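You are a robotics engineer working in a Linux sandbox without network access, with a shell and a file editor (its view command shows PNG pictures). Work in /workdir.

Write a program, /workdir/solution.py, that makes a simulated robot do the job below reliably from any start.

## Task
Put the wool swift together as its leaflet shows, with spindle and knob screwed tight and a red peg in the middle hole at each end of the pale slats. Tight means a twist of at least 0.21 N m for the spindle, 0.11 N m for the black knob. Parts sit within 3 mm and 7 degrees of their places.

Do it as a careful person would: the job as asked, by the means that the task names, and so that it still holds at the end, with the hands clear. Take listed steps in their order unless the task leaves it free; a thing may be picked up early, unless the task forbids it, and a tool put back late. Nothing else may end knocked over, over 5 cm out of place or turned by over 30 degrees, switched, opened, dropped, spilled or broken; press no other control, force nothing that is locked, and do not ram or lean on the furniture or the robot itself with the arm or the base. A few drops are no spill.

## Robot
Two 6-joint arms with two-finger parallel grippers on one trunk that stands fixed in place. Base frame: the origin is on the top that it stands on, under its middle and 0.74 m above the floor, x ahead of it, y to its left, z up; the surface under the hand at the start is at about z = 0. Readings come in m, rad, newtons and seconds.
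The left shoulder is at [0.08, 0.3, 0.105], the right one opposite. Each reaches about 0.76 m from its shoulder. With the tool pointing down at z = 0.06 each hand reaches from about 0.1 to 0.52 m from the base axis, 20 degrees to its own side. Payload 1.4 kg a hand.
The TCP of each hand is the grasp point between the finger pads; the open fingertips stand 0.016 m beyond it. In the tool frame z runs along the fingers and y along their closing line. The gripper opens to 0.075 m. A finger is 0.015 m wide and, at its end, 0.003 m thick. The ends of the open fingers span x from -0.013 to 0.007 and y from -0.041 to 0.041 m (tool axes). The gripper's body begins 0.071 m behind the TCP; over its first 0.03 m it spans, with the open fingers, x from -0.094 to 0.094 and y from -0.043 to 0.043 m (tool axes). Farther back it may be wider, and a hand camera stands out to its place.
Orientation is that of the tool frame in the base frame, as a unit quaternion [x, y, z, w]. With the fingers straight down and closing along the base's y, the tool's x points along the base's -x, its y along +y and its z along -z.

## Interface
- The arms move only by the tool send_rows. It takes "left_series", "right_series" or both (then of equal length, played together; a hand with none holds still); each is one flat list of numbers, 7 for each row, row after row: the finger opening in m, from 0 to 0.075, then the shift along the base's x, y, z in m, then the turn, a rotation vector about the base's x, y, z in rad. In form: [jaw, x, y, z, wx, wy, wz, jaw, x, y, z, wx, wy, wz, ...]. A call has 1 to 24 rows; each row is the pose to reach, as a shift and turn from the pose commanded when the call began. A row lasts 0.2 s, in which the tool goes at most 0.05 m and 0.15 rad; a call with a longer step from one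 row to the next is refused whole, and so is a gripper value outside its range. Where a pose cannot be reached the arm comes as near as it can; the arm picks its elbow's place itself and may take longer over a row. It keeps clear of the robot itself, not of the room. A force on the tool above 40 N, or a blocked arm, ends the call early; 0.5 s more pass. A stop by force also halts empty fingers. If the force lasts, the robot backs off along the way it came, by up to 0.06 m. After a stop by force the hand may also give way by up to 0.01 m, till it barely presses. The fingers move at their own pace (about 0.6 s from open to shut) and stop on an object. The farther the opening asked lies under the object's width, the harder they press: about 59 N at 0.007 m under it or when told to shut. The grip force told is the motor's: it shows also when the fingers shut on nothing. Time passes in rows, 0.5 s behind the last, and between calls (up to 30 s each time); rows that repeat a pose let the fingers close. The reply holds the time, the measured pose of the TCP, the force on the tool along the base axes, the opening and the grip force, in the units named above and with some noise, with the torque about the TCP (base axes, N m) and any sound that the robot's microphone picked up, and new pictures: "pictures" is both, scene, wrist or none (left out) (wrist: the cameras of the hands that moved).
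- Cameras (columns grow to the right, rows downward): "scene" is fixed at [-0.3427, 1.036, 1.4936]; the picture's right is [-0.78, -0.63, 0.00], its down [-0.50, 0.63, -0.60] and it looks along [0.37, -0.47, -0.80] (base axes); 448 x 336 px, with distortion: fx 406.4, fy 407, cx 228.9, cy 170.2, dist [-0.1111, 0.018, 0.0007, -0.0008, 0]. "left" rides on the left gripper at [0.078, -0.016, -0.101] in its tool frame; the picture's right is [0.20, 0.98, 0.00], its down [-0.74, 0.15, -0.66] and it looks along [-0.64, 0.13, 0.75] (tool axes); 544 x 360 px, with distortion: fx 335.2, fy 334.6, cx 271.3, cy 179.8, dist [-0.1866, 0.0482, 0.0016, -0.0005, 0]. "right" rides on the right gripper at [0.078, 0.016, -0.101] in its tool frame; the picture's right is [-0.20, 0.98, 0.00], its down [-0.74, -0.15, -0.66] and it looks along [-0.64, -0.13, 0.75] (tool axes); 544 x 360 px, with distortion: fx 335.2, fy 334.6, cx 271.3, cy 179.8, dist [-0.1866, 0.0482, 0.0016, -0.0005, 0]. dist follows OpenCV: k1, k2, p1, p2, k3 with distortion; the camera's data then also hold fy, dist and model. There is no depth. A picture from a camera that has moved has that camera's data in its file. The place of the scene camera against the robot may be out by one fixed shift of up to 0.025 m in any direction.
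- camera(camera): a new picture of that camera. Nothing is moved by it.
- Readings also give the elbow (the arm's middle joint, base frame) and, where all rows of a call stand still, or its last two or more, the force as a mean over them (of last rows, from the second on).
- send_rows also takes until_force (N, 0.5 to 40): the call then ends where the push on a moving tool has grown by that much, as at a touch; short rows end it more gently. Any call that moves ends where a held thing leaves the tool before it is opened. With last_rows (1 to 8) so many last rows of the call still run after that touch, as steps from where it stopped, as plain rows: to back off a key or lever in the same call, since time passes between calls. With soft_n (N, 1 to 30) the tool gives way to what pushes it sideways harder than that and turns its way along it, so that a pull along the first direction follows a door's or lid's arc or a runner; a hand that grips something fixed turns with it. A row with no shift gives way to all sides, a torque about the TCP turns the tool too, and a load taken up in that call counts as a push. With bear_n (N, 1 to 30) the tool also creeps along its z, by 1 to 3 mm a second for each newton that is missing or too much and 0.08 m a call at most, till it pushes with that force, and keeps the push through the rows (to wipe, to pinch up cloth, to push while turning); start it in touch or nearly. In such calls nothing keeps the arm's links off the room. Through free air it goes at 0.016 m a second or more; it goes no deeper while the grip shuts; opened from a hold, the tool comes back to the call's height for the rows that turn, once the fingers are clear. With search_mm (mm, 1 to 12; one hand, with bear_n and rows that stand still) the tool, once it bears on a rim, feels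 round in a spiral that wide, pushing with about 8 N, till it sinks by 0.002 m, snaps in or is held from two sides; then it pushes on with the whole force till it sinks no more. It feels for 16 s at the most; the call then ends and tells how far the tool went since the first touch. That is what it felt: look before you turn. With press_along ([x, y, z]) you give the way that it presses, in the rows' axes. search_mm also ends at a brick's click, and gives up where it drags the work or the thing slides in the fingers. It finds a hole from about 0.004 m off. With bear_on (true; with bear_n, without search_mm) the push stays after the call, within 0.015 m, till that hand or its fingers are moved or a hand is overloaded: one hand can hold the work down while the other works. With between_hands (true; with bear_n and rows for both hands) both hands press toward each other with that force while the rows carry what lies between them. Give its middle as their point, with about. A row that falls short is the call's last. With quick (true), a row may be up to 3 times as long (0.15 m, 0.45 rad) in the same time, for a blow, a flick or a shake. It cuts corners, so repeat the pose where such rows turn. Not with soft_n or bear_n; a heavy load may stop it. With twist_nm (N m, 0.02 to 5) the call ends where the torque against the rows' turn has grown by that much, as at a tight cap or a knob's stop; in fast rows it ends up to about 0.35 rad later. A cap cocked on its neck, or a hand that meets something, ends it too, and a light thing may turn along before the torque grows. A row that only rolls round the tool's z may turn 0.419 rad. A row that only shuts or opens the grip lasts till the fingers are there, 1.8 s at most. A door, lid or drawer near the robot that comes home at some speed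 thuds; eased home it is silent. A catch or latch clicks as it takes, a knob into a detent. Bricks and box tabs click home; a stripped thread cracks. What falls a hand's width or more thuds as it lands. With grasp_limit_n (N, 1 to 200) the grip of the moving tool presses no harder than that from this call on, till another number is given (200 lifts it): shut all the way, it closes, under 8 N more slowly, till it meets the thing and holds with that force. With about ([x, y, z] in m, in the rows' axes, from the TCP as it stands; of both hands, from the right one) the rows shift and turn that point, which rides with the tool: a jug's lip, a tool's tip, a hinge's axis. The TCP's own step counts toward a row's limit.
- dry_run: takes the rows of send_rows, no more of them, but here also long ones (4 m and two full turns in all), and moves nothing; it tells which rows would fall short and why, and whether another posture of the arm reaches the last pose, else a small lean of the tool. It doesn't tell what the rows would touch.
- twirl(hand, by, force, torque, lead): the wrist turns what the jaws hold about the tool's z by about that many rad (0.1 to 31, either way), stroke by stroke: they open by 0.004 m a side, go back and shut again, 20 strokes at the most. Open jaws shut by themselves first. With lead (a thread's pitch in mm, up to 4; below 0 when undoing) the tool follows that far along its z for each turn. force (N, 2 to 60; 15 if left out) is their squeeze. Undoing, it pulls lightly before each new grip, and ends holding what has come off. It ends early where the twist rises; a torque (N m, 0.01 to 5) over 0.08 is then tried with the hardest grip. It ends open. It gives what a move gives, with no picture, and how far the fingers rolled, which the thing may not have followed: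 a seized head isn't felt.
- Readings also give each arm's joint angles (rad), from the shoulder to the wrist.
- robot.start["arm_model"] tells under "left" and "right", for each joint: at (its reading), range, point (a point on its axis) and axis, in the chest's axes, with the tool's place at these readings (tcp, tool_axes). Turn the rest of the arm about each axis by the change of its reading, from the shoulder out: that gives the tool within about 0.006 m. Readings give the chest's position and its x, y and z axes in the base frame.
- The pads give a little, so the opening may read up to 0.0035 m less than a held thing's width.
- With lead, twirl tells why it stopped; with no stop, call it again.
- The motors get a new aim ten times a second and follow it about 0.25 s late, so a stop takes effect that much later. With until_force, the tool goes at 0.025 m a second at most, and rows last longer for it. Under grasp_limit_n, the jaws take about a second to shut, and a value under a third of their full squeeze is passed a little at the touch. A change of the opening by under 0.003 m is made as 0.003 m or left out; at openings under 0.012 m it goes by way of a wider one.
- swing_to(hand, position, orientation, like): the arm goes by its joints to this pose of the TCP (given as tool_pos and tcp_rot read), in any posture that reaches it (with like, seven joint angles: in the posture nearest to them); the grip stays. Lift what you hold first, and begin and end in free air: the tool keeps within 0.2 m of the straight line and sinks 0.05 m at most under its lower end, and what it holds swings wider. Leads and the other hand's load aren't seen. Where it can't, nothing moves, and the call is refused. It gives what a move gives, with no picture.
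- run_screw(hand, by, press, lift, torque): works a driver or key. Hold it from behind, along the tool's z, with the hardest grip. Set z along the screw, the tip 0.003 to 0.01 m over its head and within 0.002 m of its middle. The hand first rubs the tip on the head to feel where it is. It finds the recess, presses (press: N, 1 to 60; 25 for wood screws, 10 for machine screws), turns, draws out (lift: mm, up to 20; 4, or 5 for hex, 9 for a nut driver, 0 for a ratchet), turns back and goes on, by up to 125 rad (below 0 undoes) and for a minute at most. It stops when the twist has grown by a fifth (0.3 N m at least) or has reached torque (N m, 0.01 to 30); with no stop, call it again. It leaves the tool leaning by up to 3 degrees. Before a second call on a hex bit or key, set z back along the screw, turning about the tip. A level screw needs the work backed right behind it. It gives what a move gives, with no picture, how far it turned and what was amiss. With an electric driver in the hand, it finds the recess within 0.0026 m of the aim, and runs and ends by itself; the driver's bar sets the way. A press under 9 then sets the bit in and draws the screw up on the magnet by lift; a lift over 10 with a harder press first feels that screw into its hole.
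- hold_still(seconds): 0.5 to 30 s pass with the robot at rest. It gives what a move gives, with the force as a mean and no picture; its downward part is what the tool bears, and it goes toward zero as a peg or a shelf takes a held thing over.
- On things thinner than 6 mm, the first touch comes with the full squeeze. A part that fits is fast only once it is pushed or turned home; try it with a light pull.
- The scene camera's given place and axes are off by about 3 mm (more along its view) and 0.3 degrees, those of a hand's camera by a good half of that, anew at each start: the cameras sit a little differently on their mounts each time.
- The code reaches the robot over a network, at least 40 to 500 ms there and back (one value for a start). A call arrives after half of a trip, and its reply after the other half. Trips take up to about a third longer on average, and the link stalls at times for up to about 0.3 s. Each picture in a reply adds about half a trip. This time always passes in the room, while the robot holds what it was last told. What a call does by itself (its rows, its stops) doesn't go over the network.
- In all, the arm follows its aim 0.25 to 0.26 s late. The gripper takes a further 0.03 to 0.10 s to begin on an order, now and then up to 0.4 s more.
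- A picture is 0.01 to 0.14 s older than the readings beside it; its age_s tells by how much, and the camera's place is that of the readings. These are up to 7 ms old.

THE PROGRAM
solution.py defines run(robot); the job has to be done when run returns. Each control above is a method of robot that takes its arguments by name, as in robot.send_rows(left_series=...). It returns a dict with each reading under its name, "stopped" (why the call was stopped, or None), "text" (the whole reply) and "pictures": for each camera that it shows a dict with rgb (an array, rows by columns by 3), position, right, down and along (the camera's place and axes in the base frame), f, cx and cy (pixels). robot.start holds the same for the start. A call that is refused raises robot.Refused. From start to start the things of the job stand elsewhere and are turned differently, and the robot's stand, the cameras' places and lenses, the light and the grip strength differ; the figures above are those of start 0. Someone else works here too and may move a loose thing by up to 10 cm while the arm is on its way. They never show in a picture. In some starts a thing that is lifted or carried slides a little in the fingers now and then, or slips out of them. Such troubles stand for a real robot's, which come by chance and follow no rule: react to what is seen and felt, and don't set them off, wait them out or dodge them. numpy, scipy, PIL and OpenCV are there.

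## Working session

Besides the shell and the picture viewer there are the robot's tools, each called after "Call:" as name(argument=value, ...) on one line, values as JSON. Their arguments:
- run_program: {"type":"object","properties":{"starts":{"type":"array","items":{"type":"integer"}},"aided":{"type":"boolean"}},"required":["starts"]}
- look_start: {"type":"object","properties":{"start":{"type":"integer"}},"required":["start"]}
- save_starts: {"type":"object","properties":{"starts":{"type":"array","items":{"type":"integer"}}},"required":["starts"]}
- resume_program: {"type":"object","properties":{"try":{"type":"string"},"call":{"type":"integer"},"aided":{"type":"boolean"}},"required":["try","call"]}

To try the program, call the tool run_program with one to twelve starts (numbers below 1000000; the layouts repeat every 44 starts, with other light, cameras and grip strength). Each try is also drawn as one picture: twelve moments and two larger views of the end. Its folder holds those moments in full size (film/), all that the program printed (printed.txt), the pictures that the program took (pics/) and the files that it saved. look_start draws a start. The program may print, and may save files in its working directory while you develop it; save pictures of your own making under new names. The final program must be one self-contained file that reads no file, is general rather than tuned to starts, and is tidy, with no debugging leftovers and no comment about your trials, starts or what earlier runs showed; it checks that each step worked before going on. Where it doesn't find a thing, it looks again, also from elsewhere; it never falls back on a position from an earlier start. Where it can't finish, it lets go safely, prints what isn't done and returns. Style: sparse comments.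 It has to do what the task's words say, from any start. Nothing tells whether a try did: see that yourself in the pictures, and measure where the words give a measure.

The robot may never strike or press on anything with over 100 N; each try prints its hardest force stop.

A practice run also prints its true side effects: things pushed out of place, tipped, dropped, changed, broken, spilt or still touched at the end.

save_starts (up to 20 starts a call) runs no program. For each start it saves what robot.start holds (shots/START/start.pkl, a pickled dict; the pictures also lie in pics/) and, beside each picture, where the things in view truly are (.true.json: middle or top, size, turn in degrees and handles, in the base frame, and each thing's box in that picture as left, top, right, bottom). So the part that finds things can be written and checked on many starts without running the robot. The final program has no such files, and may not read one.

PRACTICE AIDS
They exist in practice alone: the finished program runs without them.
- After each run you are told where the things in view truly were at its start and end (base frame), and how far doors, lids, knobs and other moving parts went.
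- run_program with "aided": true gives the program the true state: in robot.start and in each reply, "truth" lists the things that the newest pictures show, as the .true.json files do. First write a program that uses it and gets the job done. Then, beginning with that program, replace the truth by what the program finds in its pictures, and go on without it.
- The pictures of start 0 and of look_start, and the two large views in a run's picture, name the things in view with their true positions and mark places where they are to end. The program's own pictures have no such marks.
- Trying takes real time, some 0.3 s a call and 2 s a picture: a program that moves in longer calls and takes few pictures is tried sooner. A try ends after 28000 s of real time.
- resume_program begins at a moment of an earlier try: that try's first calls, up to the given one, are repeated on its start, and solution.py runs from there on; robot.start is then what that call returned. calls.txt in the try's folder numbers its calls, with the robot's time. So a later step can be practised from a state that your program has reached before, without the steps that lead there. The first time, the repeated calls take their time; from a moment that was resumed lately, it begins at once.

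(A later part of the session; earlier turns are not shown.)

Call:
run_program(starts=[99,104,113,70,28,30,31,33,35,36])

```text
start 99: the program ran to its end; ended at 1045 s after 571 calls; force stops 0; side effects: none; picture: runs/031_start99/film.png
truly, at the start (base frame, m): threaded base slat middle [0.311, 0.088, 0.009], turned -145.0 degrees; dark cross slat middle [0.373, 0.396, 0.009], turned 176.0 degrees; pale swift slat middle [0.406, 0.461, 0.009], turned 178.0 degrees; pale swift slat middle [0.368, 0.57, 0.009], turned 162.0 degrees; red peg middle [0.404, -0.122, 0.065], turned 88.0 degrees; red peg middle [0.461, -0.124, 0.065], turned 88.0 degrees; red peg middle [0.402, -0.182, 0.065], turned 88.0 degrees; red peg middle [0.459, -0.184, 0.065], turned 88.0 degrees; bearing disc middle [0.33, -0.292, 0.005], turned -16.0 degrees; spindle middle [0.313, -0.204, 0.016], turned 7.0 degrees; orange cotton reel middle [0.378, -0.37, 0.023], turned 90.0 degrees; yellow cotton reel middle [0.288, -0.375, 0.023], turned 90.0 degrees; peg block middle [0.402, -0.152, 0.013], turned -92.0 degrees; green cotton reel middle [0.368, -0.445, 0.023], turned 90.0 degrees; turned column middle [0.463, -0.47, 0.04], turned 90.0 degrees; red cotton reel middle [0.278, -0.45, 0.023], turned 90.0 degrees
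truly, at the end (base frame, m): threaded base slat middle [0.242, 0.071, 0.009], turned 115.0 degrees; dark cross slat middle [0.242, 0.071, 0.009], turned -153.0 degrees; pale swift slat middle [0.242, 0.071, 0.062], turned 159.0 degrees; pale swift slat middle [0.242, 0.071, 0.062], turned 68.0 degrees; red peg middle [0.287, 0.184, 0.11], turned 105.0 degrees; red peg middle [0.129, 0.115, 0.11], turned 114.0 degrees; red peg middle [0.356, 0.026, 0.11], turned -95.0 degrees; red peg middle [0.197, -0.042, 0.11], turned 131.0 degrees; bearing disc middle [0.242, 0.072, 0.075], turned 4.0 degrees; spindle middle [0.242, 0.071, 0.047], turned -127.0 degrees; black knob middle [0.242, 0.071, 0.095], turned 88.0 degrees; blue cotton reel middle [0.283, -0.525, 0.023], turned 90.0 degrees; purple cotton reel middle [0.373, -0.52, 0.023], turned 90.0 degrees; green cotton reel middle [0.368, -0.445, 0.023], turned 90.0 degrees; reel stand base middle [0.378, -0.69, 0.09], turned -90.0 degrees; orange cotton reel middle [0.378, -0.37, 0.023], turned 90.0 degrees
The wool swift is put together.

start 104: the program ran to its end; ended at 1135 s after 568 calls; force stops 0; side effects: none; picture: runs/031_start104/film.png
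truly, at the start (base frame, m): threaded base slat middle [0.286, 0.235, 0.009], turned -147.0 degrees; dark cross slat middle [0.348, 0.395, 0.009], turned -178.0 degrees; pale swift slat middle [0.274, 0.458, 0.009], turned -180.0 degrees; pale swift slat middle [0.381, 0.572, 0.009], turned 165.0 degrees; red peg middle [0.34, -0.087, 0.065], turned 62.0 degrees; red peg middle [0.391, -0.114, 0.065], turned 62.0 degrees; red peg middle [0.312, -0.14, 0.065], turned 62.0 degrees; red peg middle [0.363, -0.167, 0.065], turned 62.0 degrees; bearing disc middle [0.155, 0.05, 0.005], turned -71.0 degrees; bearing disc middle [0.483, -0.177, 0.005], turned -29.0 degrees; spindle middle [0.223, -0.092, 0.016], turned 155.0 degrees; black knob middle [0.231, -0.27, 0.014], turned -65.0 degrees; orange cotton reel middle [0.328, -0.37, 0.023], turned 90.0 degrees; turned column middle [0.413, -0.47, 0.04], turned 90.0 degrees; green cotton reel middle [0.318, -0.445, 0.023], turned 90.0 degrees; yellow cotton reel middle [0.238, -0.375, 0.023], turned 90.0 degrees
truly, at the end (base frame, m): threaded base slat middle [0.258, 0.122, 0.009], turned 73.0 degrees; dark cross slat middle [0.258, 0.122, 0.009], turned 164.0 degrees; pale swift slat middle [0.258, 0.123, 0.062], turned 115.0 degrees; pale swift slat middle [0.258, 0.123, 0.062], turned -154.0 degrees; red peg middle [0.206, 0.233, 0.11], turned 86.0 degrees; red peg middle [0.147, 0.069, 0.109], turned 103.0 degrees; red peg middle [0.368, 0.176, 0.111], turned 62.0 degrees; red peg middle [0.31, 0.012, 0.11], turned 72.0 degrees; bearing disc middle [0.258, 0.123, 0.075], turned 13.0 degrees; spindle middle [0.258, 0.122, 0.047], turned -61.0 degrees; black knob middle [0.258, 0.122, 0.095], turned 34.0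 degrees; blue cotton reel middle [0.233, -0.525, 0.023], turned 90.0 degrees; red cotton reel middle [0.228, -0.45, 0.023], turned 90.0 degrees; purple cotton reel middle [0.323, -0.52, 0.023], turned 90.0 degrees; green cotton reel middle [0.318, -0.445, 0.023], turned 90.0 degrees; reel stand base middle [0.328, -0.69, 0.09], turned -90.0 degrees
The wool swift is put together.

start 113: the program ran to its end; ended at 939 s after 422 calls; force stops 0; side effects: none; picture: runs/031_start113/film.png
truly, at the start (base frame, m): threaded base slat middle [0.318, 0.209, 0.009], turned 65.0 degrees; dark cross slat middle [0.353, 0.393, 0.009], turned -177.0 degrees; pale swift slat middle [0.295, 0.465, 0.009], turned 175.0 degrees; pale swift slat middle [0.458, 0.573, 0.009], turned 174.0 degrees; red peg middle [0.439, -0.134, 0.065], turned 88.0 degrees; red peg middle [0.496, -0.136, 0.065], turned 88.0 degrees; red peg middle [0.437, -0.194, 0.065], turned 88.0 degrees; red peg middle [0.494, -0.196, 0.065], turned 88.0 degrees; bearing disc middle [0.186, -0.069, 0.005], turned 76.0 degrees; bearing disc middle [0.372, -0.053, 0.005], turned 65.0 degrees; spindle middle [0.322, -0.143, 0.016], turned 140.0 degrees; black knob middle [0.177, -0.193, 0.014], turned -52.0 degrees; orange cotton reel middle [0.378, -0.37, 0.023], turned 90.0 degrees; yellow cotton reel middle [0.288, -0.375, 0.023], turned 90.0 degrees; peg block middle [0.437, -0.164, 0.013], turned -92.0 degrees; green cotton reel middle [0.368, -0.445, 0.023], turned 90.0 degrees
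truly, at the end (base frame, m): threaded base slat middle [0.245, 0.055, 0.009], turned 31.0 degrees; dark cross slat middle [0.245, 0.055, 0.009], turned 121.0 degrees; pale swift slat middle [0.245, 0.055, 0.062], turned 75.0 degrees; pale swift slat middle [0.233, 0.055, 0.08], turned 137.0 degrees; red peg middle [0.439, -0.134, 0.065], turned 88.0 degrees; red peg middle [0.496, -0.136, 0.065], turned 88.0 degrees; red peg middle [0.437, -0.194, 0.065], turned 88.0 degrees; red peg middle [0.494, -0.196, 0.065], turned 88.0 degrees; bearing disc middle [0.245, 0.055, 0.049], turned 108.0 degrees; bearing disc middle [0.372, -0.053, 0.005], turned 65.0 degrees; black knob middle [0.177, -0.193, 0.014], turned -52.0 degrees; blue cotton reel middle [0.283, -0.525, 0.023], turned 90.0 degrees; red cotton reel middle [0.278, -0.45, 0.023], turned 90.0 degrees; purple cotton reel middle [0.373, -0.52, 0.023], turned 90.0 degrees; yellow cotton reel middle [0.288, -0.375, 0.023], turned 90.0 degrees; green cotton reel middle [0.368, -0.445, 0.023], turned 90.0 degrees
Trying again: the upper pale slat is not where it was.
Trying again: the upper pale slat is far from its place.
Trying again: there is no place to put the upper pale slat down.
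Trying again: there is no place to put the upper pale slat down.
Trying again: there is no place to put the upper pale slat down.
Trying again: there is no place to put the upper pale slat down.
Trying again: there is no place to put the upper pale slat down.
Trying again: there is no place to put the upper pale slat down.
Trying again: there is no place to put the upper pale slat down.
Giving up: there is no place to put the upper pale slat down. Not done: upper pale slat, disc, knob, peg, peg, peg, peg.

start 70: the program ran to its end; ended at 1153 s after 626 calls; force stops 0; side effects: none; picture: runs/031_start70/film.png
truly, at the start (base frame, m): threaded base slat middle [0.374, 0.253, 0.009], turned -93.0 degrees; dark cross slat middle [0.372, 0.446, 0.009], turned -179.0 degrees; pale swift slat middle [0.43, 0.522, 0.009], turned 5.0 degrees; pale swift slat middle [0.45, 0.639, 0.009], turned 164.0 degrees; red peg middle [0.361, -0.045, 0.065], turned 70.0 degrees; red peg middle [0.415, -0.065, 0.065], turned 70.0 degrees; red peg middle [0.34, -0.101, 0.065], turned 70.0 degrees; red peg middle [0.394, -0.121, 0.065], turned 70.0 degrees; bearing disc middle [0.278, -0.204, 0.005], turned -26.0 degrees; bearing disc middle [0.14, 0.008, 0.005], turned -11.0 degrees; spindle middle [0.239, -0.104, 0.016], turned -134.0 degrees; black knob middle [0.084, -0.055, 0.014], turned 111.0 degrees; orange cotton reel middle [0.378, -0.32, 0.023], turned 90.0 degrees; green cotton reel middle [0.368, -0.395, 0.023], turned 90.0 degrees; yellow cotton reel middle [0.288, -0.325, 0.023], turned 90.0 degrees; turned column middle [0.463, -0.42, 0.04], turned 90.0 degrees
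truly, at the end (base frame, m): threaded base slat middle [0.278, 0.104, 0.009], turned -47.0 degrees; dark cross slat middle [0.278, 0.104, 0.009], turned 45.0 degrees; pale swift slat middle [0.278, 0.104, 0.062], turned -3.0 degrees; pale swift slat middle [0.278, 0.103, 0.062], turned 87.0 degrees; red peg middle [0.399, 0.097, 0.11], turned -145.0 degrees; red peg middle [0.156, 0.11, 0.11], turned 99.0 degrees; red peg middle [0.283, 0.225, 0.111], turned 93.0 degrees; red peg middle [0.272, -0.019, 0.109], turned 84.0 degrees; bearing disc middle [0.278, 0.104, 0.075], turned -22.0 degrees; bearing disc middle [0.278, 0.104, 0.048], turned 24.0 degrees; spindle middle [0.278, 0.104, 0.047], turned -85.0 degrees; black knob middle [0.278, 0.104, 0.095], turned -45.0 degrees; blue cotton reel middle [0.283, -0.475, 0.023], turned 90.0 degrees; red cotton reel middle [0.278, -0.4, 0.023], turned 90.0 degrees; reel stand base middle [0.378, -0.64, 0.09], turned -90.0 degrees; purple cotton reel middle [0.373, -0.47, 0.023], turned 90.0 degrees
The wool swift is put together.

start 28: the program ran to its end; ended at 1062 s after 591 calls; force stops 0; side effects: none; picture: runs/031_start28/film.png
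truly, at the start (base frame, m): threaded base slat middle [0.35, 0.021, 0.009], turned -62.0 degrees; dark cross slat middle [0.307, 0.315, 0.009], turned 179.0 degrees; pale swift slat middle [0.341, 0.38, 0.009], turned 178.0 degrees; pale swift slat middle [0.403, 0.481, 0.009], turned 179.0 degrees; red peg middle [0.451, -0.219, 0.065], turned 94.0 degrees; red peg middle [0.508, -0.215, 0.065], turned 94.0 degrees; red peg middle [0.456, -0.279, 0.065], turned 94.0 degrees; red peg middle [0.513, -0.274, 0.065], turned 94.0 degrees; bearing disc middle [0.189, -0.308, 0.005], turned 171.0 degrees; bearing disc middle [0.387, -0.408, 0.005], turned 1.0 degrees; spindle middle [0.344, -0.27, 0.016], turned 174.0 degrees; black knob middle [0.245, -0.286, 0.014], turned 92.0 degrees; peg block middle [0.452, -0.249, 0.013], turned -86.0 degrees; orange cotton reel middle [0.378, -0.47, 0.023], turned 90.0 degrees; green cotton reel middle [0.368, -0.545, 0.023], turned 90.0 degrees; turned column middle [0.463, -0.57, 0.04], turned 90.0 degrees
truly, at the end (base frame, m): threaded base slat middle [0.242, -0.053, 0.009], turned -122.0 degrees; dark cross slat middle [0.242, -0.053, 0.009], turned 149.0 degrees; pale swift slat middle [0.242, -0.053, 0.062], turned 103.0 degrees; pale swift slat middle [0.242, -0.052, 0.062], turned -168.0 degrees; red peg middle [0.268, -0.171, 0.11], turned -110.0 degrees; red peg middle [0.215, 0.067, 0.11], turned 156.0 degrees; red peg middle [0.362, -0.027, 0.109], turned 124.0 degrees; red peg middle [0.123, -0.078, 0.111], turned -172.0 degrees; bearing disc middle [0.241, -0.053, 0.075], turned -115.0 degrees; spindle middle [0.242, -0.053, 0.047], turned -128.0 degrees; black knob middle [0.242, -0.053, 0.095], turned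 152.0 degrees; red cotton reel middle [0.278, -0.55, 0.023], turned 90.0 degrees; blue cotton reel middle [0.283, -0.625, 0.023], turned 90.0 degrees; yellow cotton reel middle [0.288, -0.475, 0.023], turned 90.0 degrees; green cotton reel middle [0.368, -0.545, 0.023], turned 90.0 degrees; purple cotton reel middle [0.373, -0.62, 0.023], turned 90.0 degrees
The wool swift is put together.

start 30: the program ran to its end; ended at 1798 s after 883 calls; force stops 0; side effects: none; picture: runs/031_start30/film.png
truly, at the start (base frame, m): threaded base slat middle [0.422, 0.152, 0.009], turned -121.0 degrees; dark cross slat middle [0.31, 0.364, 0.009], turned -167.0 degrees; pale swift slat middle [0.45, 0.472, 0.009], turned -179.0 degrees; pale swift slat middle [0.364, 0.578, 0.009], turned -179.0 degrees; red peg middle [0.469, -0.131, 0.065], turned 70.0 degrees; red peg middle [0.522, -0.15, 0.065], turned 70.0 degrees; red peg middle [0.448, -0.187, 0.065], turned 70.0 degrees; red peg middle [0.502, -0.207, 0.065], turned 70.0 degrees; bearing disc middle [0.272, 0.173, 0.005], turned -175.0 degrees; bearing disc middle [0.348, -0.293, 0.005], turned 117.0 degrees; orange cotton reel middle [0.378, -0.37, 0.023], turned 90.0 degrees; yellow cotton reel middle [0.288, -0.375, 0.023], turned 90.0 degrees; green cotton reel middle [0.368, -0.445, 0.023], turned 90.0 degrees; peg block middle [0.457, -0.159, 0.013], turned -110.0 degrees; turned column middle [0.463, -0.47, 0.04], turned 90.0 degrees; red cotton reel middle [0.278, -0.45, 0.023], turned 90.0 degrees
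truly, at the end (base frame, m): threaded base slat middle [0.253, 0.072, 0.009], turned 113.0 degrees; dark cross slat middle [0.32, 0.301, 0.009], turned 179.0 degrees; pale swift slat middle [0.45, 0.472, 0.009], turned -179.0 degrees; pale swift slat middle [0.364, 0.578, 0.009], turned -179.0 degrees; red peg middle [0.469, -0.131, 0.065], turned 70.0 degrees; red peg middle [0.522, -0.15, 0.065], turned 70.0 degrees; red peg middle [0.448, -0.187, 0.065], turned 70.0 degrees; red peg middle [0.502, -0.207, 0.065], turned 70.0 degrees; bearing disc middle [0.348, -0.293, 0.005], turned 117.0 degrees; spindle middle [0.294, -0.12, 0.016], turned -4.0 degrees; blue cotton reel middle [0.283, -0.525, 0.023], turned 90.0 degrees; red cotton reel middle [0.278, -0.45, 0.023], turned 90.0 degrees; purple cotton reel middle [0.373, -0.52, 0.023], turned 90.0 degrees; yellow cotton reel middle [0.288, -0.375, 0.023], turned 90.0 degrees; green cotton reel middle [0.368, -0.445, 0.023], turned 90.0 degrees; reel stand base middle [0.378, -0.69, 0.09], turned -90.0 degrees
Trying again: the cross slat does not go into its place.
Trying again: the cross slat does not go into its place.
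Trying again: the cross slat does not go into its place.
Trying again: the cross slat does not go into its place.
Trying again: the cross slat does not go into its place.
Trying again: the cross slat does not go into its place.
Trying again: the cross slat does not go into its place.
Trying again: the cross slat does not go into its place.
Trying again: the cross slat does not go into its place.
Giving up: the cross slat does not go into its place. Not done: cross slat, spindle, disc, lower pale slat, upper pale slat, disc, knob, peg, peg, peg, peg.

start 31: the program ran to its end; ended at 1169 s after 624 calls; force stops 0; side effects: none; picture: runs/031_start31/film.png
truly, at the start (base frame, m): threaded base slat middle [0.35, 0.112, 0.009], turned -88.0 degrees; dark cross slat middle [0.338, 0.345, 0.009], turned -178.0 degrees; pale swift slat middle [0.325, 0.41, 0.009], turned -177.0 degrees; pale swift slat middle [0.351, 0.54, 0.009], turned 174.0 degrees; red peg middle [0.385, -0.186, 0.065], turned 79.0 degrees; red peg middle [0.441, -0.197, 0.065], turned 79.0 degrees; red peg middle [0.374, -0.245, 0.065], turned 79.0 degrees; red peg middle [0.429, -0.256, 0.065], turned 66.0 degrees; bearing disc middle [0.264, 0.167, 0.005], turned 78.0 degrees; bearing disc middle [0.27, -0.06, 0.005], turned 165.0 degrees; spindle middle [0.284, -0.193, 0.016], turned 0.0 degrees; black knob middle [0.165, -0.361, 0.014], turned -149.0 degrees; peg block middle [0.379, -0.215, 0.013], turned -101.0 degrees; orange cotton reel middle [0.328, -0.42, 0.023], turned 90.0 degrees; yellow cotton reel middle [0.238, -0.425, 0.023], turned 90.0 degrees; wool swift leaflet middle [0.5, 0.085, 0.133], turned -87.0 degrees
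truly, at the end (base frame, m): threaded base slat middle [0.235, 0.048, 0.009], turned -109.0 degrees; dark cross slat middle [0.235, 0.048, 0.009], turned 163.0 degrees; pale swift slat middle [0.235, 0.048, 0.062], turned 116.0 degrees; pale swift slat middle [0.235, 0.048, 0.062], turned -156.0 degrees; red peg middle [0.183, 0.158, 0.11], turned 124.0 degrees; red peg middle [0.124, -0.002, 0.111], turned 149.0 degrees; red peg middle [0.346, 0.098, 0.109], turned 102.0 degrees; red peg middle [0.287, -0.062, 0.11], turned 100.0 degrees; bearing disc middle [0.235, 0.048, 0.075], turned 69.0 degrees; black knob middle [0.235, 0.048, 0.095], turned -113.0 degrees; blue cotton reel middle [0.233, -0.575, 0.023], turned 90.0 degrees; red cotton reel middle [0.228, -0.5, 0.023], turned 90.0 degrees; purple cotton reel middle [0.323, -0.57, 0.023], turned 90.0 degrees; yellow cotton reel middle [0.238, -0.425, 0.023], turned 90.0 degrees; green cotton reel middle [0.318, -0.495, 0.023], turned 90.0 degrees; orange cotton reel middle [0.328, -0.42, 0.023], turned 90.0 degrees
Trying again: the spindle is not where it was.
The wool swift is put together.

start 33: the program ran to its end; ended at 1297 s after 572 calls; force stops 0; side effects: none; picture: runs/031_start33/film.png
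truly, at the start (base frame, m): threaded base slat middle [0.319, 0.227, 0.009], turned 147.0 degrees; dark cross slat middle [0.272, 0.427, 0.009], turned 166.0 degrees; pale swift slat middle [0.228, 0.522, 0.009], turned -3.0 degrees; pale swift slat middle [0.349, 0.633, 0.009], turned 179.0 degrees; red peg middle [0.387, -0.103, 0.065], turned 106.0 degrees; red peg middle [0.442, -0.088, 0.065], turned 106.0 degrees; red peg middle [0.403, -0.161, 0.065], turned 106.0 degrees; red peg middle [0.458, -0.145, 0.065], turned 106.0 degrees; bearing disc middle [0.399, -0.02, 0.005], turned 90.0 degrees; bearing disc middle [0.424, 0.095, 0.005], turned -89.0 degrees; spindle middle [0.26, -0.003, 0.016], turned 3.0 degrees; black knob middle [0.189, -0.096, 0.014], turned -32.0 degrees; orange cotton reel middle [0.378, -0.32, 0.023], turned 90.0 degrees; green cotton reel middle [0.368, -0.395, 0.023], turned 90.0 degrees; yellow cotton reel middle [0.288, -0.325, 0.023], turned 90.0 degrees; turned column middle [0.463, -0.42, 0.04], turned 90.0 degrees
truly, at the end (base frame, m): threaded base slat middle [0.262, 0.111, 0.009], turned -144.0 degrees; dark cross slat middle [0.262, 0.111, 0.009], turned 127.0 degrees; pale swift slat middle [0.262, 0.111, 0.062], turned -100.0 degrees; pale swift slat middle [0.262, 0.111, 0.062], turned 171.0 degrees; red peg middle [0.382, 0.092, 0.11], turned 134.0 degrees; red peg middle [0.242, -0.01, 0.11], turned 142.0 degrees; red peg middle [0.282, 0.231, 0.11], turned 116.0 degrees; red peg middle [0.141, 0.13, 0.11], turned 144.0 degrees; bearing disc middle [0.262, 0.111, 0.075], turned -9.0 degrees; bearing disc middle [0.262, 0.111, 0.048], turned -109.0 degrees; spindle middle [0.262, 0.111, 0.047], turned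 -149.0 degrees; black knob middle [0.262, 0.111, 0.095], turned 3.0 degrees; blue cotton reel middle [0.283, -0.475, 0.023], turned 90.0 degrees; red cotton reel middle [0.278, -0.4, 0.023], turned 90.0 degrees; reel stand base middle [0.378, -0.64, 0.09], turned -90.0 degrees; purple cotton reel middle [0.373, -0.47, 0.023], turned 90.0 degrees
Trying again: stopped in row 5 (left hand): the held thing left the tool; the commanded pose is now the measured one.
The wool swift is put together.

start 35: the program ran to its end; ended at 1067 s after 591 calls; force stops 0; side effects: none; picture: runs/031_start35/film.png
truly, at the start (base frame, m): threaded base slat middle [0.293, 0.21, 0.009], turned 173.0 degrees; dark cross slat middle [0.329, 0.413, 0.009], turned -178.0 degrees; pale swift slat middle [0.348, 0.532, 0.009], turned 177.0 degrees; pale swift slat middle [0.402, 0.612, 0.009], turned -179.0 degrees; red peg middle [0.355, -0.042, 0.065], turned 125.0 degrees; red peg middle [0.402, -0.009, 0.065], turned 125.0 degrees; red peg middle [0.39, -0.091, 0.065], turned 125.0 degrees; red peg middle [0.436, -0.058, 0.065], turned 125.0 degrees; bearing disc middle [0.376, -0.237, 0.005], turned 90.0 degrees; bearing disc middle [0.182, 0.024, 0.005], turned 6.0 degrees; spindle middle [0.282, -0.131, 0.016], turned -157.0 degrees; black knob middle [0.138, -0.118, 0.014], turned 26.0 degrees; orange cotton reel middle [0.378, -0.32, 0.023], turned 90.0 degrees; green cotton reel middle [0.368, -0.395, 0.023], turned 90.0 degrees; yellow cotton reel middle [0.288, -0.325, 0.023], turned 90.0 degrees; turned column middle [0.463, -0.42, 0.04], turned 90.0 degrees
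truly, at the end (base frame, m): threaded base slat middle [0.253, 0.124, 0.009], turned 81.0 degrees; dark cross slat middle [0.253, 0.123, 0.009], turned 172.0 degrees; pale swift slat middle [0.253, 0.123, 0.062], turned 124.0 degrees; pale swift slat middle [0.253, 0.123, 0.062], turned -146.0 degrees; red peg middle [0.185, 0.224, 0.11], turned 140.0 degrees; red peg middle [0.353, 0.192, 0.11], turned -75.0 degrees; red peg middle [0.321, 0.022, 0.11], turned 143.0 degrees; red peg middle [0.152, 0.055, 0.11], turned 133.0 degrees; bearing disc middle [0.253, 0.123, 0.075], turned 154.0 degrees; black knob middle [0.253, 0.124, 0.095], turned 82.0 degrees; blue cotton reel middle [0.283, -0.475, 0.023], turned 90.0 degrees; red cotton reel middle [0.278, -0.4, 0.023], turned 90.0 degrees; reel stand base middle [0.378, -0.64, 0.09], turned -90.0 degrees; purple cotton reel middle [0.373, -0.47, 0.023], turned 90.0 degrees; green cotton reel middle [0.368, -0.395, 0.023], turned 90.0 degrees; yellow cotton reel middle [0.288, -0.325, 0.023], turned 90.0 degrees
Trying again: the lower pale slat is not where it was.
Trying again: the upper pale slat is not where it was.
The wool swift is put together.

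start 36: the program ran to its end; ended at 1490 s after 714 calls; force stops 0; side effects: none; picture: runs/031_start36/film.png
truly, at the start (base frame, m): threaded base slat middle [0.408, -0.01, 0.009], turned -91.0 degrees; dark cross slat middle [0.371, 0.18, 0.009], turned -176.0 degrees; pale swift slat middle [0.486, 0.319, 0.009], turned -173.0 degrees; pale swift slat middle [0.406, 0.417, 0.009], turned -172.0 degrees; red peg middle [0.415, -0.303, 0.065], turned 100.0 degrees; red peg middle [0.471, -0.292, 0.065], turned 100.0 degrees; red peg middle [0.426, -0.362, 0.065], turned 100.0 degrees; red peg middle [0.482, -0.352, 0.065], turned 100.0 degrees; bearing disc middle [0.338, -0.003, 0.005], turned -131.0 degrees; spindle middle [0.338, -0.416, 0.016], turned -167.0 degrees; black knob middle [0.25, -0.352, 0.014], turned -32.0 degrees; peg block middle [0.419, -0.332, 0.013], turned -80.0 degrees; orange cotton reel middle [0.378, -0.52, 0.023], turned 90.0 degrees; yellow cotton reel middle [0.288, -0.525, 0.023], turned 90.0 degrees; green cotton reel middle [0.368, -0.595, 0.023], turned 90.0 degrees; turned column middle [0.463, -0.62, 0.04], turned 90.0 degrees
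truly, at the end (base frame, m): threaded base slat middle [0.236, 0.047, 0.009], turned -151.0 degrees; dark cross slat middle [0.236, 0.047, 0.009], turned 121.0 degrees; pale swift slat middle [0.237, 0.047, 0.062], turned 164.0 degrees; pale swift slat middle [0.236, 0.047, 0.062], turned 75.0 degrees; red peg middle [0.268, 0.164, 0.11], turned 130.0 degrees; red peg middle [0.355, 0.014, 0.11], turned 149.0 degrees; red peg middle [0.205, -0.071, 0.11], turned -63.0 degrees; red peg middle [0.119, 0.08, 0.11], turned -147.0 degrees; bearing disc middle [0.236, 0.047, 0.075], turned -17.0 degrees; black knob middle [0.236, 0.047, 0.095], turned 72.0 degrees; red cotton reel middle [0.278, -0.6, 0.023], turned 90.0 degrees; yellow cotton reel middle [0.288, -0.525, 0.023], turned 90.0 degrees; blue cotton reel middle [0.283, -0.675, 0.023], turned 90.0 degrees; orange cotton reel middle [0.378, -0.52, 0.023], turned 90.0 degrees; purple cotton reel middle [0.373, -0.67, 0.023], turned 90.0 degrees; red tape gun middle [0.347, 0.744, 0.029], turned 10.0 degrees
Trying again: a pose was out of reach.
Trying again: a pose was out of reach.
The wool swift is put together.
```

```bash
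cd /workdir; cat tmp/m1.txt | cut -c1-200 | grep -v " ok " ; ./dbg 031_start113 "DONE lower" 190 | head -90
```

```text
331 DONE lower pale slat
331 bas[249,62,0] upp[461,572,0] kno[176,-193,0] dis[371,-52,0] peg[436,-194,10] peg[438,-134,10] peg[494,-196,10] peg[495,-136,10] blo[436,-164,0] lea[535,142,7]
331 fetch upper pale slat 1.3465 inf
331 hold left [28.52 0. 19.59] 0.4 0.054
336 v157 l !upp:211,0.99,1.0,68
336 flip upper pale slat [0.24 0.2 ]
338 v158 l !upp:221,0.38,1.0,7
338 TROUBLE the upper pale slat is not where it was
340 watch left 1.0892 [ 0.74 -0.17 -0.65] 0.3332
341 search upper pale slat True [494.72 576.86 0. ] [0. 0. 1.] [(3.8), (2.2)]
342 watch left 1.122 [ 0.41 0.64 -0.65] 0.2188
343 v160 l !upp:394,0.69,1.0,21
343 search upper pale slat True [494.72 576.87 0. ] [0. 0. 1.] [(1.1)]
343 v161 l !upp:380,0.71,1.0,29
343 fetch upper pale slat 2.1842 inf
343 hold left [-47.09 0. 19.29] 0.2 0.054
345 v162 l !upp:238,0.98,1.0,50
345 flip upper pale slat [0.68 0.51]
347 v163 l !upp:205,0.92,1.0,53
348 settle [-1.62 1.29 7.89]
349 settle [-1.69 1.47 7.77]
351 grip 0.0336 0.034
353 v164 l Mupp:175,0.89,1.0,7
356 v165 l cro:86,0.71,0.7,4
358 watch right 1.8998 [-0.08 0.96 -0.25] 0.3015
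360 v166 r upp:241,0.68,0.7,17 Mspi:49,0.76,0.8,0
360 seen right [ 1.34 -2.63 37.68] [0.61 0.99 0.27]
361 v167 l cro:97,0.73,0.8,1 bas:53,0.73,0.8,0
361 seen left [ 0.7 -2.61 37.96] [0.42 0.25 0.16]
361 align 0 3.56 [2.42 0.5 0. ] 32
362 align 1 14.54 [ 2.55 -9.63 -0.38] 33
363 align 2 7.72 [ 0.15 -5.22 -0.13] 31
364 align 3 6.67 [ 1.47 -4.29 -0.15] 29
365 align 4 5.57 [ 2. -3.23 -0.13] 28
366 align 5 4.82 [ 1.85 -2.7 -0.09] 29
367 align 6 5.49 [ 3.45 -1.63 -0.13] 26
368 align 7 5.2 [ 3.5 -1. -0.09] 29
369 align 8 4.1 [ 2.68 -0.94 -0.05] 26
370 align 9 1.95 [0.84 1.08 0.1 ] 24
372 entry [ 1.6 3.08 24.43] [-2.7 0.2 7.1]
373 sink [-1.94 1.9 23.86] [-0.6 -1.5 6.9]
374 wiggle [-3.82 3.73 20.39] [-1.2 2.2 4.5]
375 sink [-2.12 3.81 19.18] [-2.3 -2.4 8.6]
376 wiggle [-2.65 5.25 15.25] [-4.1 3.1 3.7]
377 sink [-2.74 4.38 14.27] [ 0.4 -0.9 8.6]
378 v168 r !upp:463,0.20,0.2,1
378 followed upper pale slat [250.09 64.78 86.88]
378 v169 r !upp:208,0.76,0.7,3
378 seen right [ 2.83 1.8 33.76] [5.11 2.11 7.64]
379 v170 l cro:116,0.68,0.7,1 bas:76,0.72,0.8,1 !upp:105,0.77,0.9,0
379 seen left [ 2.69 1.12 34.86] [5.04 1.82 7.62]
382 v171 r !Mupp:383,0.94,0.8,40
382 seen right [12.17 9.51 33.35] [6.32 2.47 9.5 ]
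383 v172 l bas:122,0.56,0.7,0 !upp:94,0.80,1.0,35
383 seen left [12.34 7.43 34.79] [6.27 2.26 9.48]
383 align 0 21.3 [-4.1 14.16 1.07] 17
384 align 1 34.99 [ 16.4 -17.81 -1.32] 33
385 align 2 3.97 [ 2.46 1.25 -0.12] -4
386 align 3 5.8 [ 2.87 2.84 -0.05] -2
387 align 4 7.11 [-4.37 2.24 0.41] 23
388 align 5 13.15 [-5.56 7.32 0.71] 23
389 align 6 12.21 [-5.89 6.16 0.68] 24
390 align 7 12.42 [-6.31 5.94 0.69] 23
391 align 8 10.88 [-5.15 5.59 0.6 ] 23
392 align 9 6.82 [-4.14 2.29 0.39] 24
394 entry [ 0.4 4.53 31.75] [-1.4 3. 8.5]
395 sink [-4.53 0.32 32.25] [-3.6 3. 4.9]
396 wiggle [-3.88 0.4 32.65] [-3.4 2.1 3.6]
397 sink [-2.77 0.14 29.35] [-0.2 -0.9 11.3]
398 sink [-2.81 0.29 25.24] [ 0.4 -1.3 13.4]
399 sink [-3. 0.39 24.26] [ 0.2 -1.8 19.1]
400 wiggle [-3.44 0.96 24.79] [-4.1 2.5 2.7]
401 sink [-2.11 0.88 24.33] [ 0.4 -0.7 14.1]
402 v173 r !Mupp:154,0.96,0.8,44 Mlow:249,0.86,0.7,16
402 seen right [ -4.87 -19.03 24.3 ] [ 7.17 2.8 10.79]
403 v174 l !cro:132,0.74,0.4,1 bas:68,0.70,0.6,1 !upp:91,0.69,0.9,4
403 seen left [ -5.32 -19.24 25.25] [ 7.12 2.55 10.78]
405 watch right 4.6289 [ 0.61 0.59 -0.52] 0.3404
407 v175 r bas:93,0.74,0.7,1 !upp:192,0.49,0.4,6
407 followed upper pale slat [232.65 75.05 107.04]
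407 seen right [ 8.7 16.3 36.56] [1.43 1.33 1.1 ]
408 v177 l cro:115,0.75,0.5,2 bas:104,0.62,0.7,1 !upp:87,0.15,0.8,1
408 followed upper pale slat [219.17 85.56 93.66]
408 v178 l !upp:74,0.81,0.9,28
408 seen left [ 9.43 14.41 40.51] [5.19 1.86 5.97]
408 align 0 24.96 [-5.62 13.55 0.74] 58
409 align 1 52.91 [ 24.35 -26.82 -4.81] 27
409 TROUBLE the upper pale slat is far from its place
411 TROUBLE there is no place to put the upper pale slat down
412 TROUBLE there is no place to put the upper pale slat down
```

```bash
cd /workdir; ./dbg 031_start30 "DONE survey" 170 | grep -v "align [1-8]" | head -100
```

```text
21 DONE survey
21 bas[424,150,0] cro[311,364,0] low[451,473,0] upp[365,578,0] spi[291,-167,16] kno[196,-140,0] dis[272,173,0] dis[358,-293,0] peg[505,-213,10] peg[526,-156,10] peg[557,-
21 site [235. 75.] 120.0
21 fetch base slat 0.3828 inf
21 hold left [33. 0. 18.5] 0.0 0.054
24 flip base slat [0.83 0.82]
26 v86 l bas:165,0.73,0.8,3
27 settle [ 1.4 0.74 -0.98]
28 settle [-2.29 -1.51 0.2 ]
30 grip 0.0337 0.034
41 DONE base slat
41 bas[235,76,0] cro[311,364,0] low[451,473,0] upp[365,578,0] spi[291,-167,16] kno[194,-140,0] dis[272,173,0] dis[358,-293,0] peg[505,-211,10] peg[527,-155,10] peg[558,-2
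41 fetch cross slat 0.3667 inf
41 hold left [33. 0. 18.5] 0.0 0.054
43 flip cross slat [0.98 0.78]
46 settle [-1.07 -1.93 -1.44]
47 settle [ 0.2 -0.5 -0.16]
48 grip 0.0337 0.034
52 v93 l !dis:45,0.09,0.0,0
53 watch right 1.506 [ 0.38 0.76 -0.53] 0.3001
55 seen right [ 0.6 0.3 14.16] [0.46 0.39 0.41]
56 v95 l !dis:45,0.13,0.0,0
56 seen left [ 0.71 -0.32 14.52] [0.24 0.32 0.32]
56 align 0 3.66 [-1.26 0.43 0.59] 20
58 seen right [ 1.91 0.73 14.04] [0.27 0.29 0.28]
59 v97 l !dis:55,0.05,0.0,0
59 seen left [ 1.93 0.35 14.21] [0.2 0.27 0.26]
61 entry [ 0.62 -0.35 8.92] [-3.4 2.4 2.8]
62 sink [ 0.28 -0.3 9.13] [ 1.3 -2.4 2.6]
63 wiggle [1.04 0.15 8.9 ] [-3. 2.8 0.5]
64 sink [ 0.79 -0.23 8.55] [-0.3 0.6 5.7]
65 wiggle [1.23 0.46 8.68] [-2.7 2.8 0.8]
66 sink [ 0.94 -0.04 8.31] [-0.2 0.9 5.1]
67 seen right [0.37 0.61 9.09] [0.5 0.48 0.44]
68 v99 l !dis:50,0.12,0.0,0
68 seen left [0.42 0.82 9.06] [0.23 0.21 0.27]
71 seen right [ 0.22 0.42 14.55] [0.59 0.5 0.49]
72 v101 l !dis:45,0.04,0.0,0
72 seen left [ 0.14 0.32 14.62] [0.3 0.38 0.35]
72 align 0 4.15 [-0.99 1.22 0.68] 20
77 seen right [ 2.31 0.03 15.07] [0.37 0.38 0.32]
78 v103 l !dis:55,0.05,0.0,0
78 seen left [ 2.24 0.07 15.1 ] [0.23 0.33 0.27]
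80 entry [ 0.16 -0.08 9.54] [-2.8 1.2 3.1]
81 sink [ 0. -0.25 9.63] [ 2.5 -2.4 2.3]
82 wiggle [ 1.17 -1.39 9.54] [-2. 2.1 1.2]
83 sink [ 1.04 -1.12 9.21] [-0.4 1. 4.8]
84 wiggle [ 0.85 -0.84 9.41] [-3.1 3. 0.5]
85 sink [ 1.15 -0.51 8.95] [ 0.4 -0.3 6.4]
86 v104 r !Mspi:27,0.70,1.0,1
86 seen right [-0.52 0.91 9.32] [0.49 0.45 0.42]
87 v105 l !dis:49,0.05,0.0,0
87 seen left [0.38 0.52 9.96] [0.24 0.16 0.26]
89 watch right 1.656 [-0.38 0.84 -0.39] 0.3398
91 v106 r Mkno:49,0.84,0.7,1
91 seen right [ 1.23 1.63 14.18] [0.31 1.03 0.52]
92 v107 l !dis:54,0.04,0.0,0
92 seen left [ 1.57 1.42 14.31] [0.21 0.88 0.42]
92 align 0 2.07 [0.59 0.63 0.05] 21
94 entry [ 0.63 -0.18 10.2 ] [-1.7 1.2 4. ]
95 sink [ 0.22 -0.79 9.93] [ 2.8 -1.6 3.1]
96 wiggle [-0.53 -0.99 9.98] [-3.2 2.4 0.6]
97 sink [0.36 0.4 9.52] [-0.8 -0.2 6.4]
98 wiggle [-0.18 0.67 9.88] [-1.4 1.7 1.4]
99 sink [-0.28 0.69 9.55] [1.6 1.4 6.5]
100 seen right [-1.06 0.21 10.22] [0.32 0.87 0.42]
101 v109 l !dis:42,0.05,0.0,0
101 seen left [ 0.36 -0.03 10.75] [0.18 0.17 0.22]
104 seen right [ 0.23 0.26 15.66] [0.33 0.81 0.39]
105 v111 l !dis:45,0.09,0.0,0
105 seen left [ 0.23 0.06 15.58] [0.2 0.3 0.25]
105 align 0 4.88 [-1.4 1.21 0.81] 23
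107 v112 r Mbas:193,0.90,0.8,1
107 seen right [ 1.48 -0.55 14.81] [0.24 0.62 0.28]
108 v113 l !dis:54,0.08,0.0,0
108 seen left [ 1.55 -0.64 14.79] [0.16 0.6 0.26]
115 v114 r Mkno:46,0.93,0.7,0
115 seen right [ 1.86 1.01 14.09] [0.23 0.59 0.27]
116 v115 l !dis:55,0.07,0.0,0
116 seen left [ 1.86 0.93 14.06] [0.15 0.54 0.25]
117 entry [0.58 0.35 9.68] [-2. 1.5 3.3]
118 sink [ 0.93 -0.27 9.82] [-0.3 0. 5.6]
119 wiggle [-0.31 -0.77 10.11] [-1.1 1.6 2.2]
120 sink [0.41 0.12 9.69] [-0.3 -0.1 5.2]
121 wiggle [0.7 1.68 9.97] [-3. 1.3 1.1]
122 sink [ 0.82 1.23 10.02] [1.7 0.1 7.7]
123 seen right [ 1.39 0.74 10.43] [0.3 0.71 0.32]
124 v117 l !dis:50,0.04,0.0,0
124 seen left [ 1.27 0.43 10.32] [0.19 0.63 0.28]
125 TROUBLE the cross slat does not go into its place
133 watch right 1.4925 [ 0.24 0.82 -0.53] 0.2997
135 v119 r bas:271,0.67,0.7,4
135 seen right [-2.24 -3.36 17.36] [0.39 0.39 0.38]
136 v120 l !bas:158,0.46,0.3,9 !dis:48,0.04,0.0,0
136 v121 l !bas:161,0.81,0.8,2 !dis:46,0.05,0.0,0
136 distrust 2 2
136 followed base slat [232.83 83.26 0. ]
136 v122 l !bas:141,0.71,0.7,1 !dis:46,0.05,0.0,0
136 seen left [ 1.93 -2.51 18.14] [20.04 20.04 0.72]
136 align 0 9.79 [-3.52 -0.99 1.06] 33
```

```bash
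cd /workdir; ./vw 031_start30 2 0.9 88 89 94 95 98 99
```

```text
(no output)
```

View /workdir/tmp/a.png

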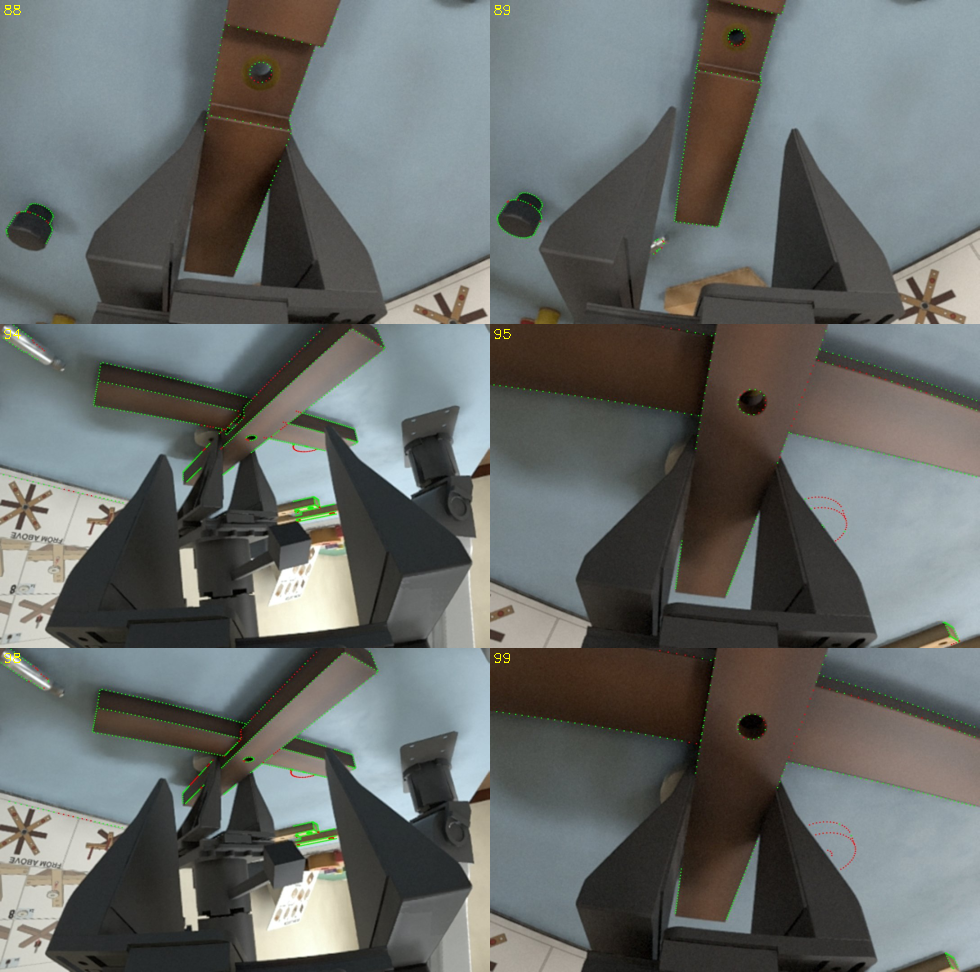

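```bash
cd /workdir; ./vw 031_start113 2 0.9 157 158 160 162 163 164
```

```text
(no output)
```

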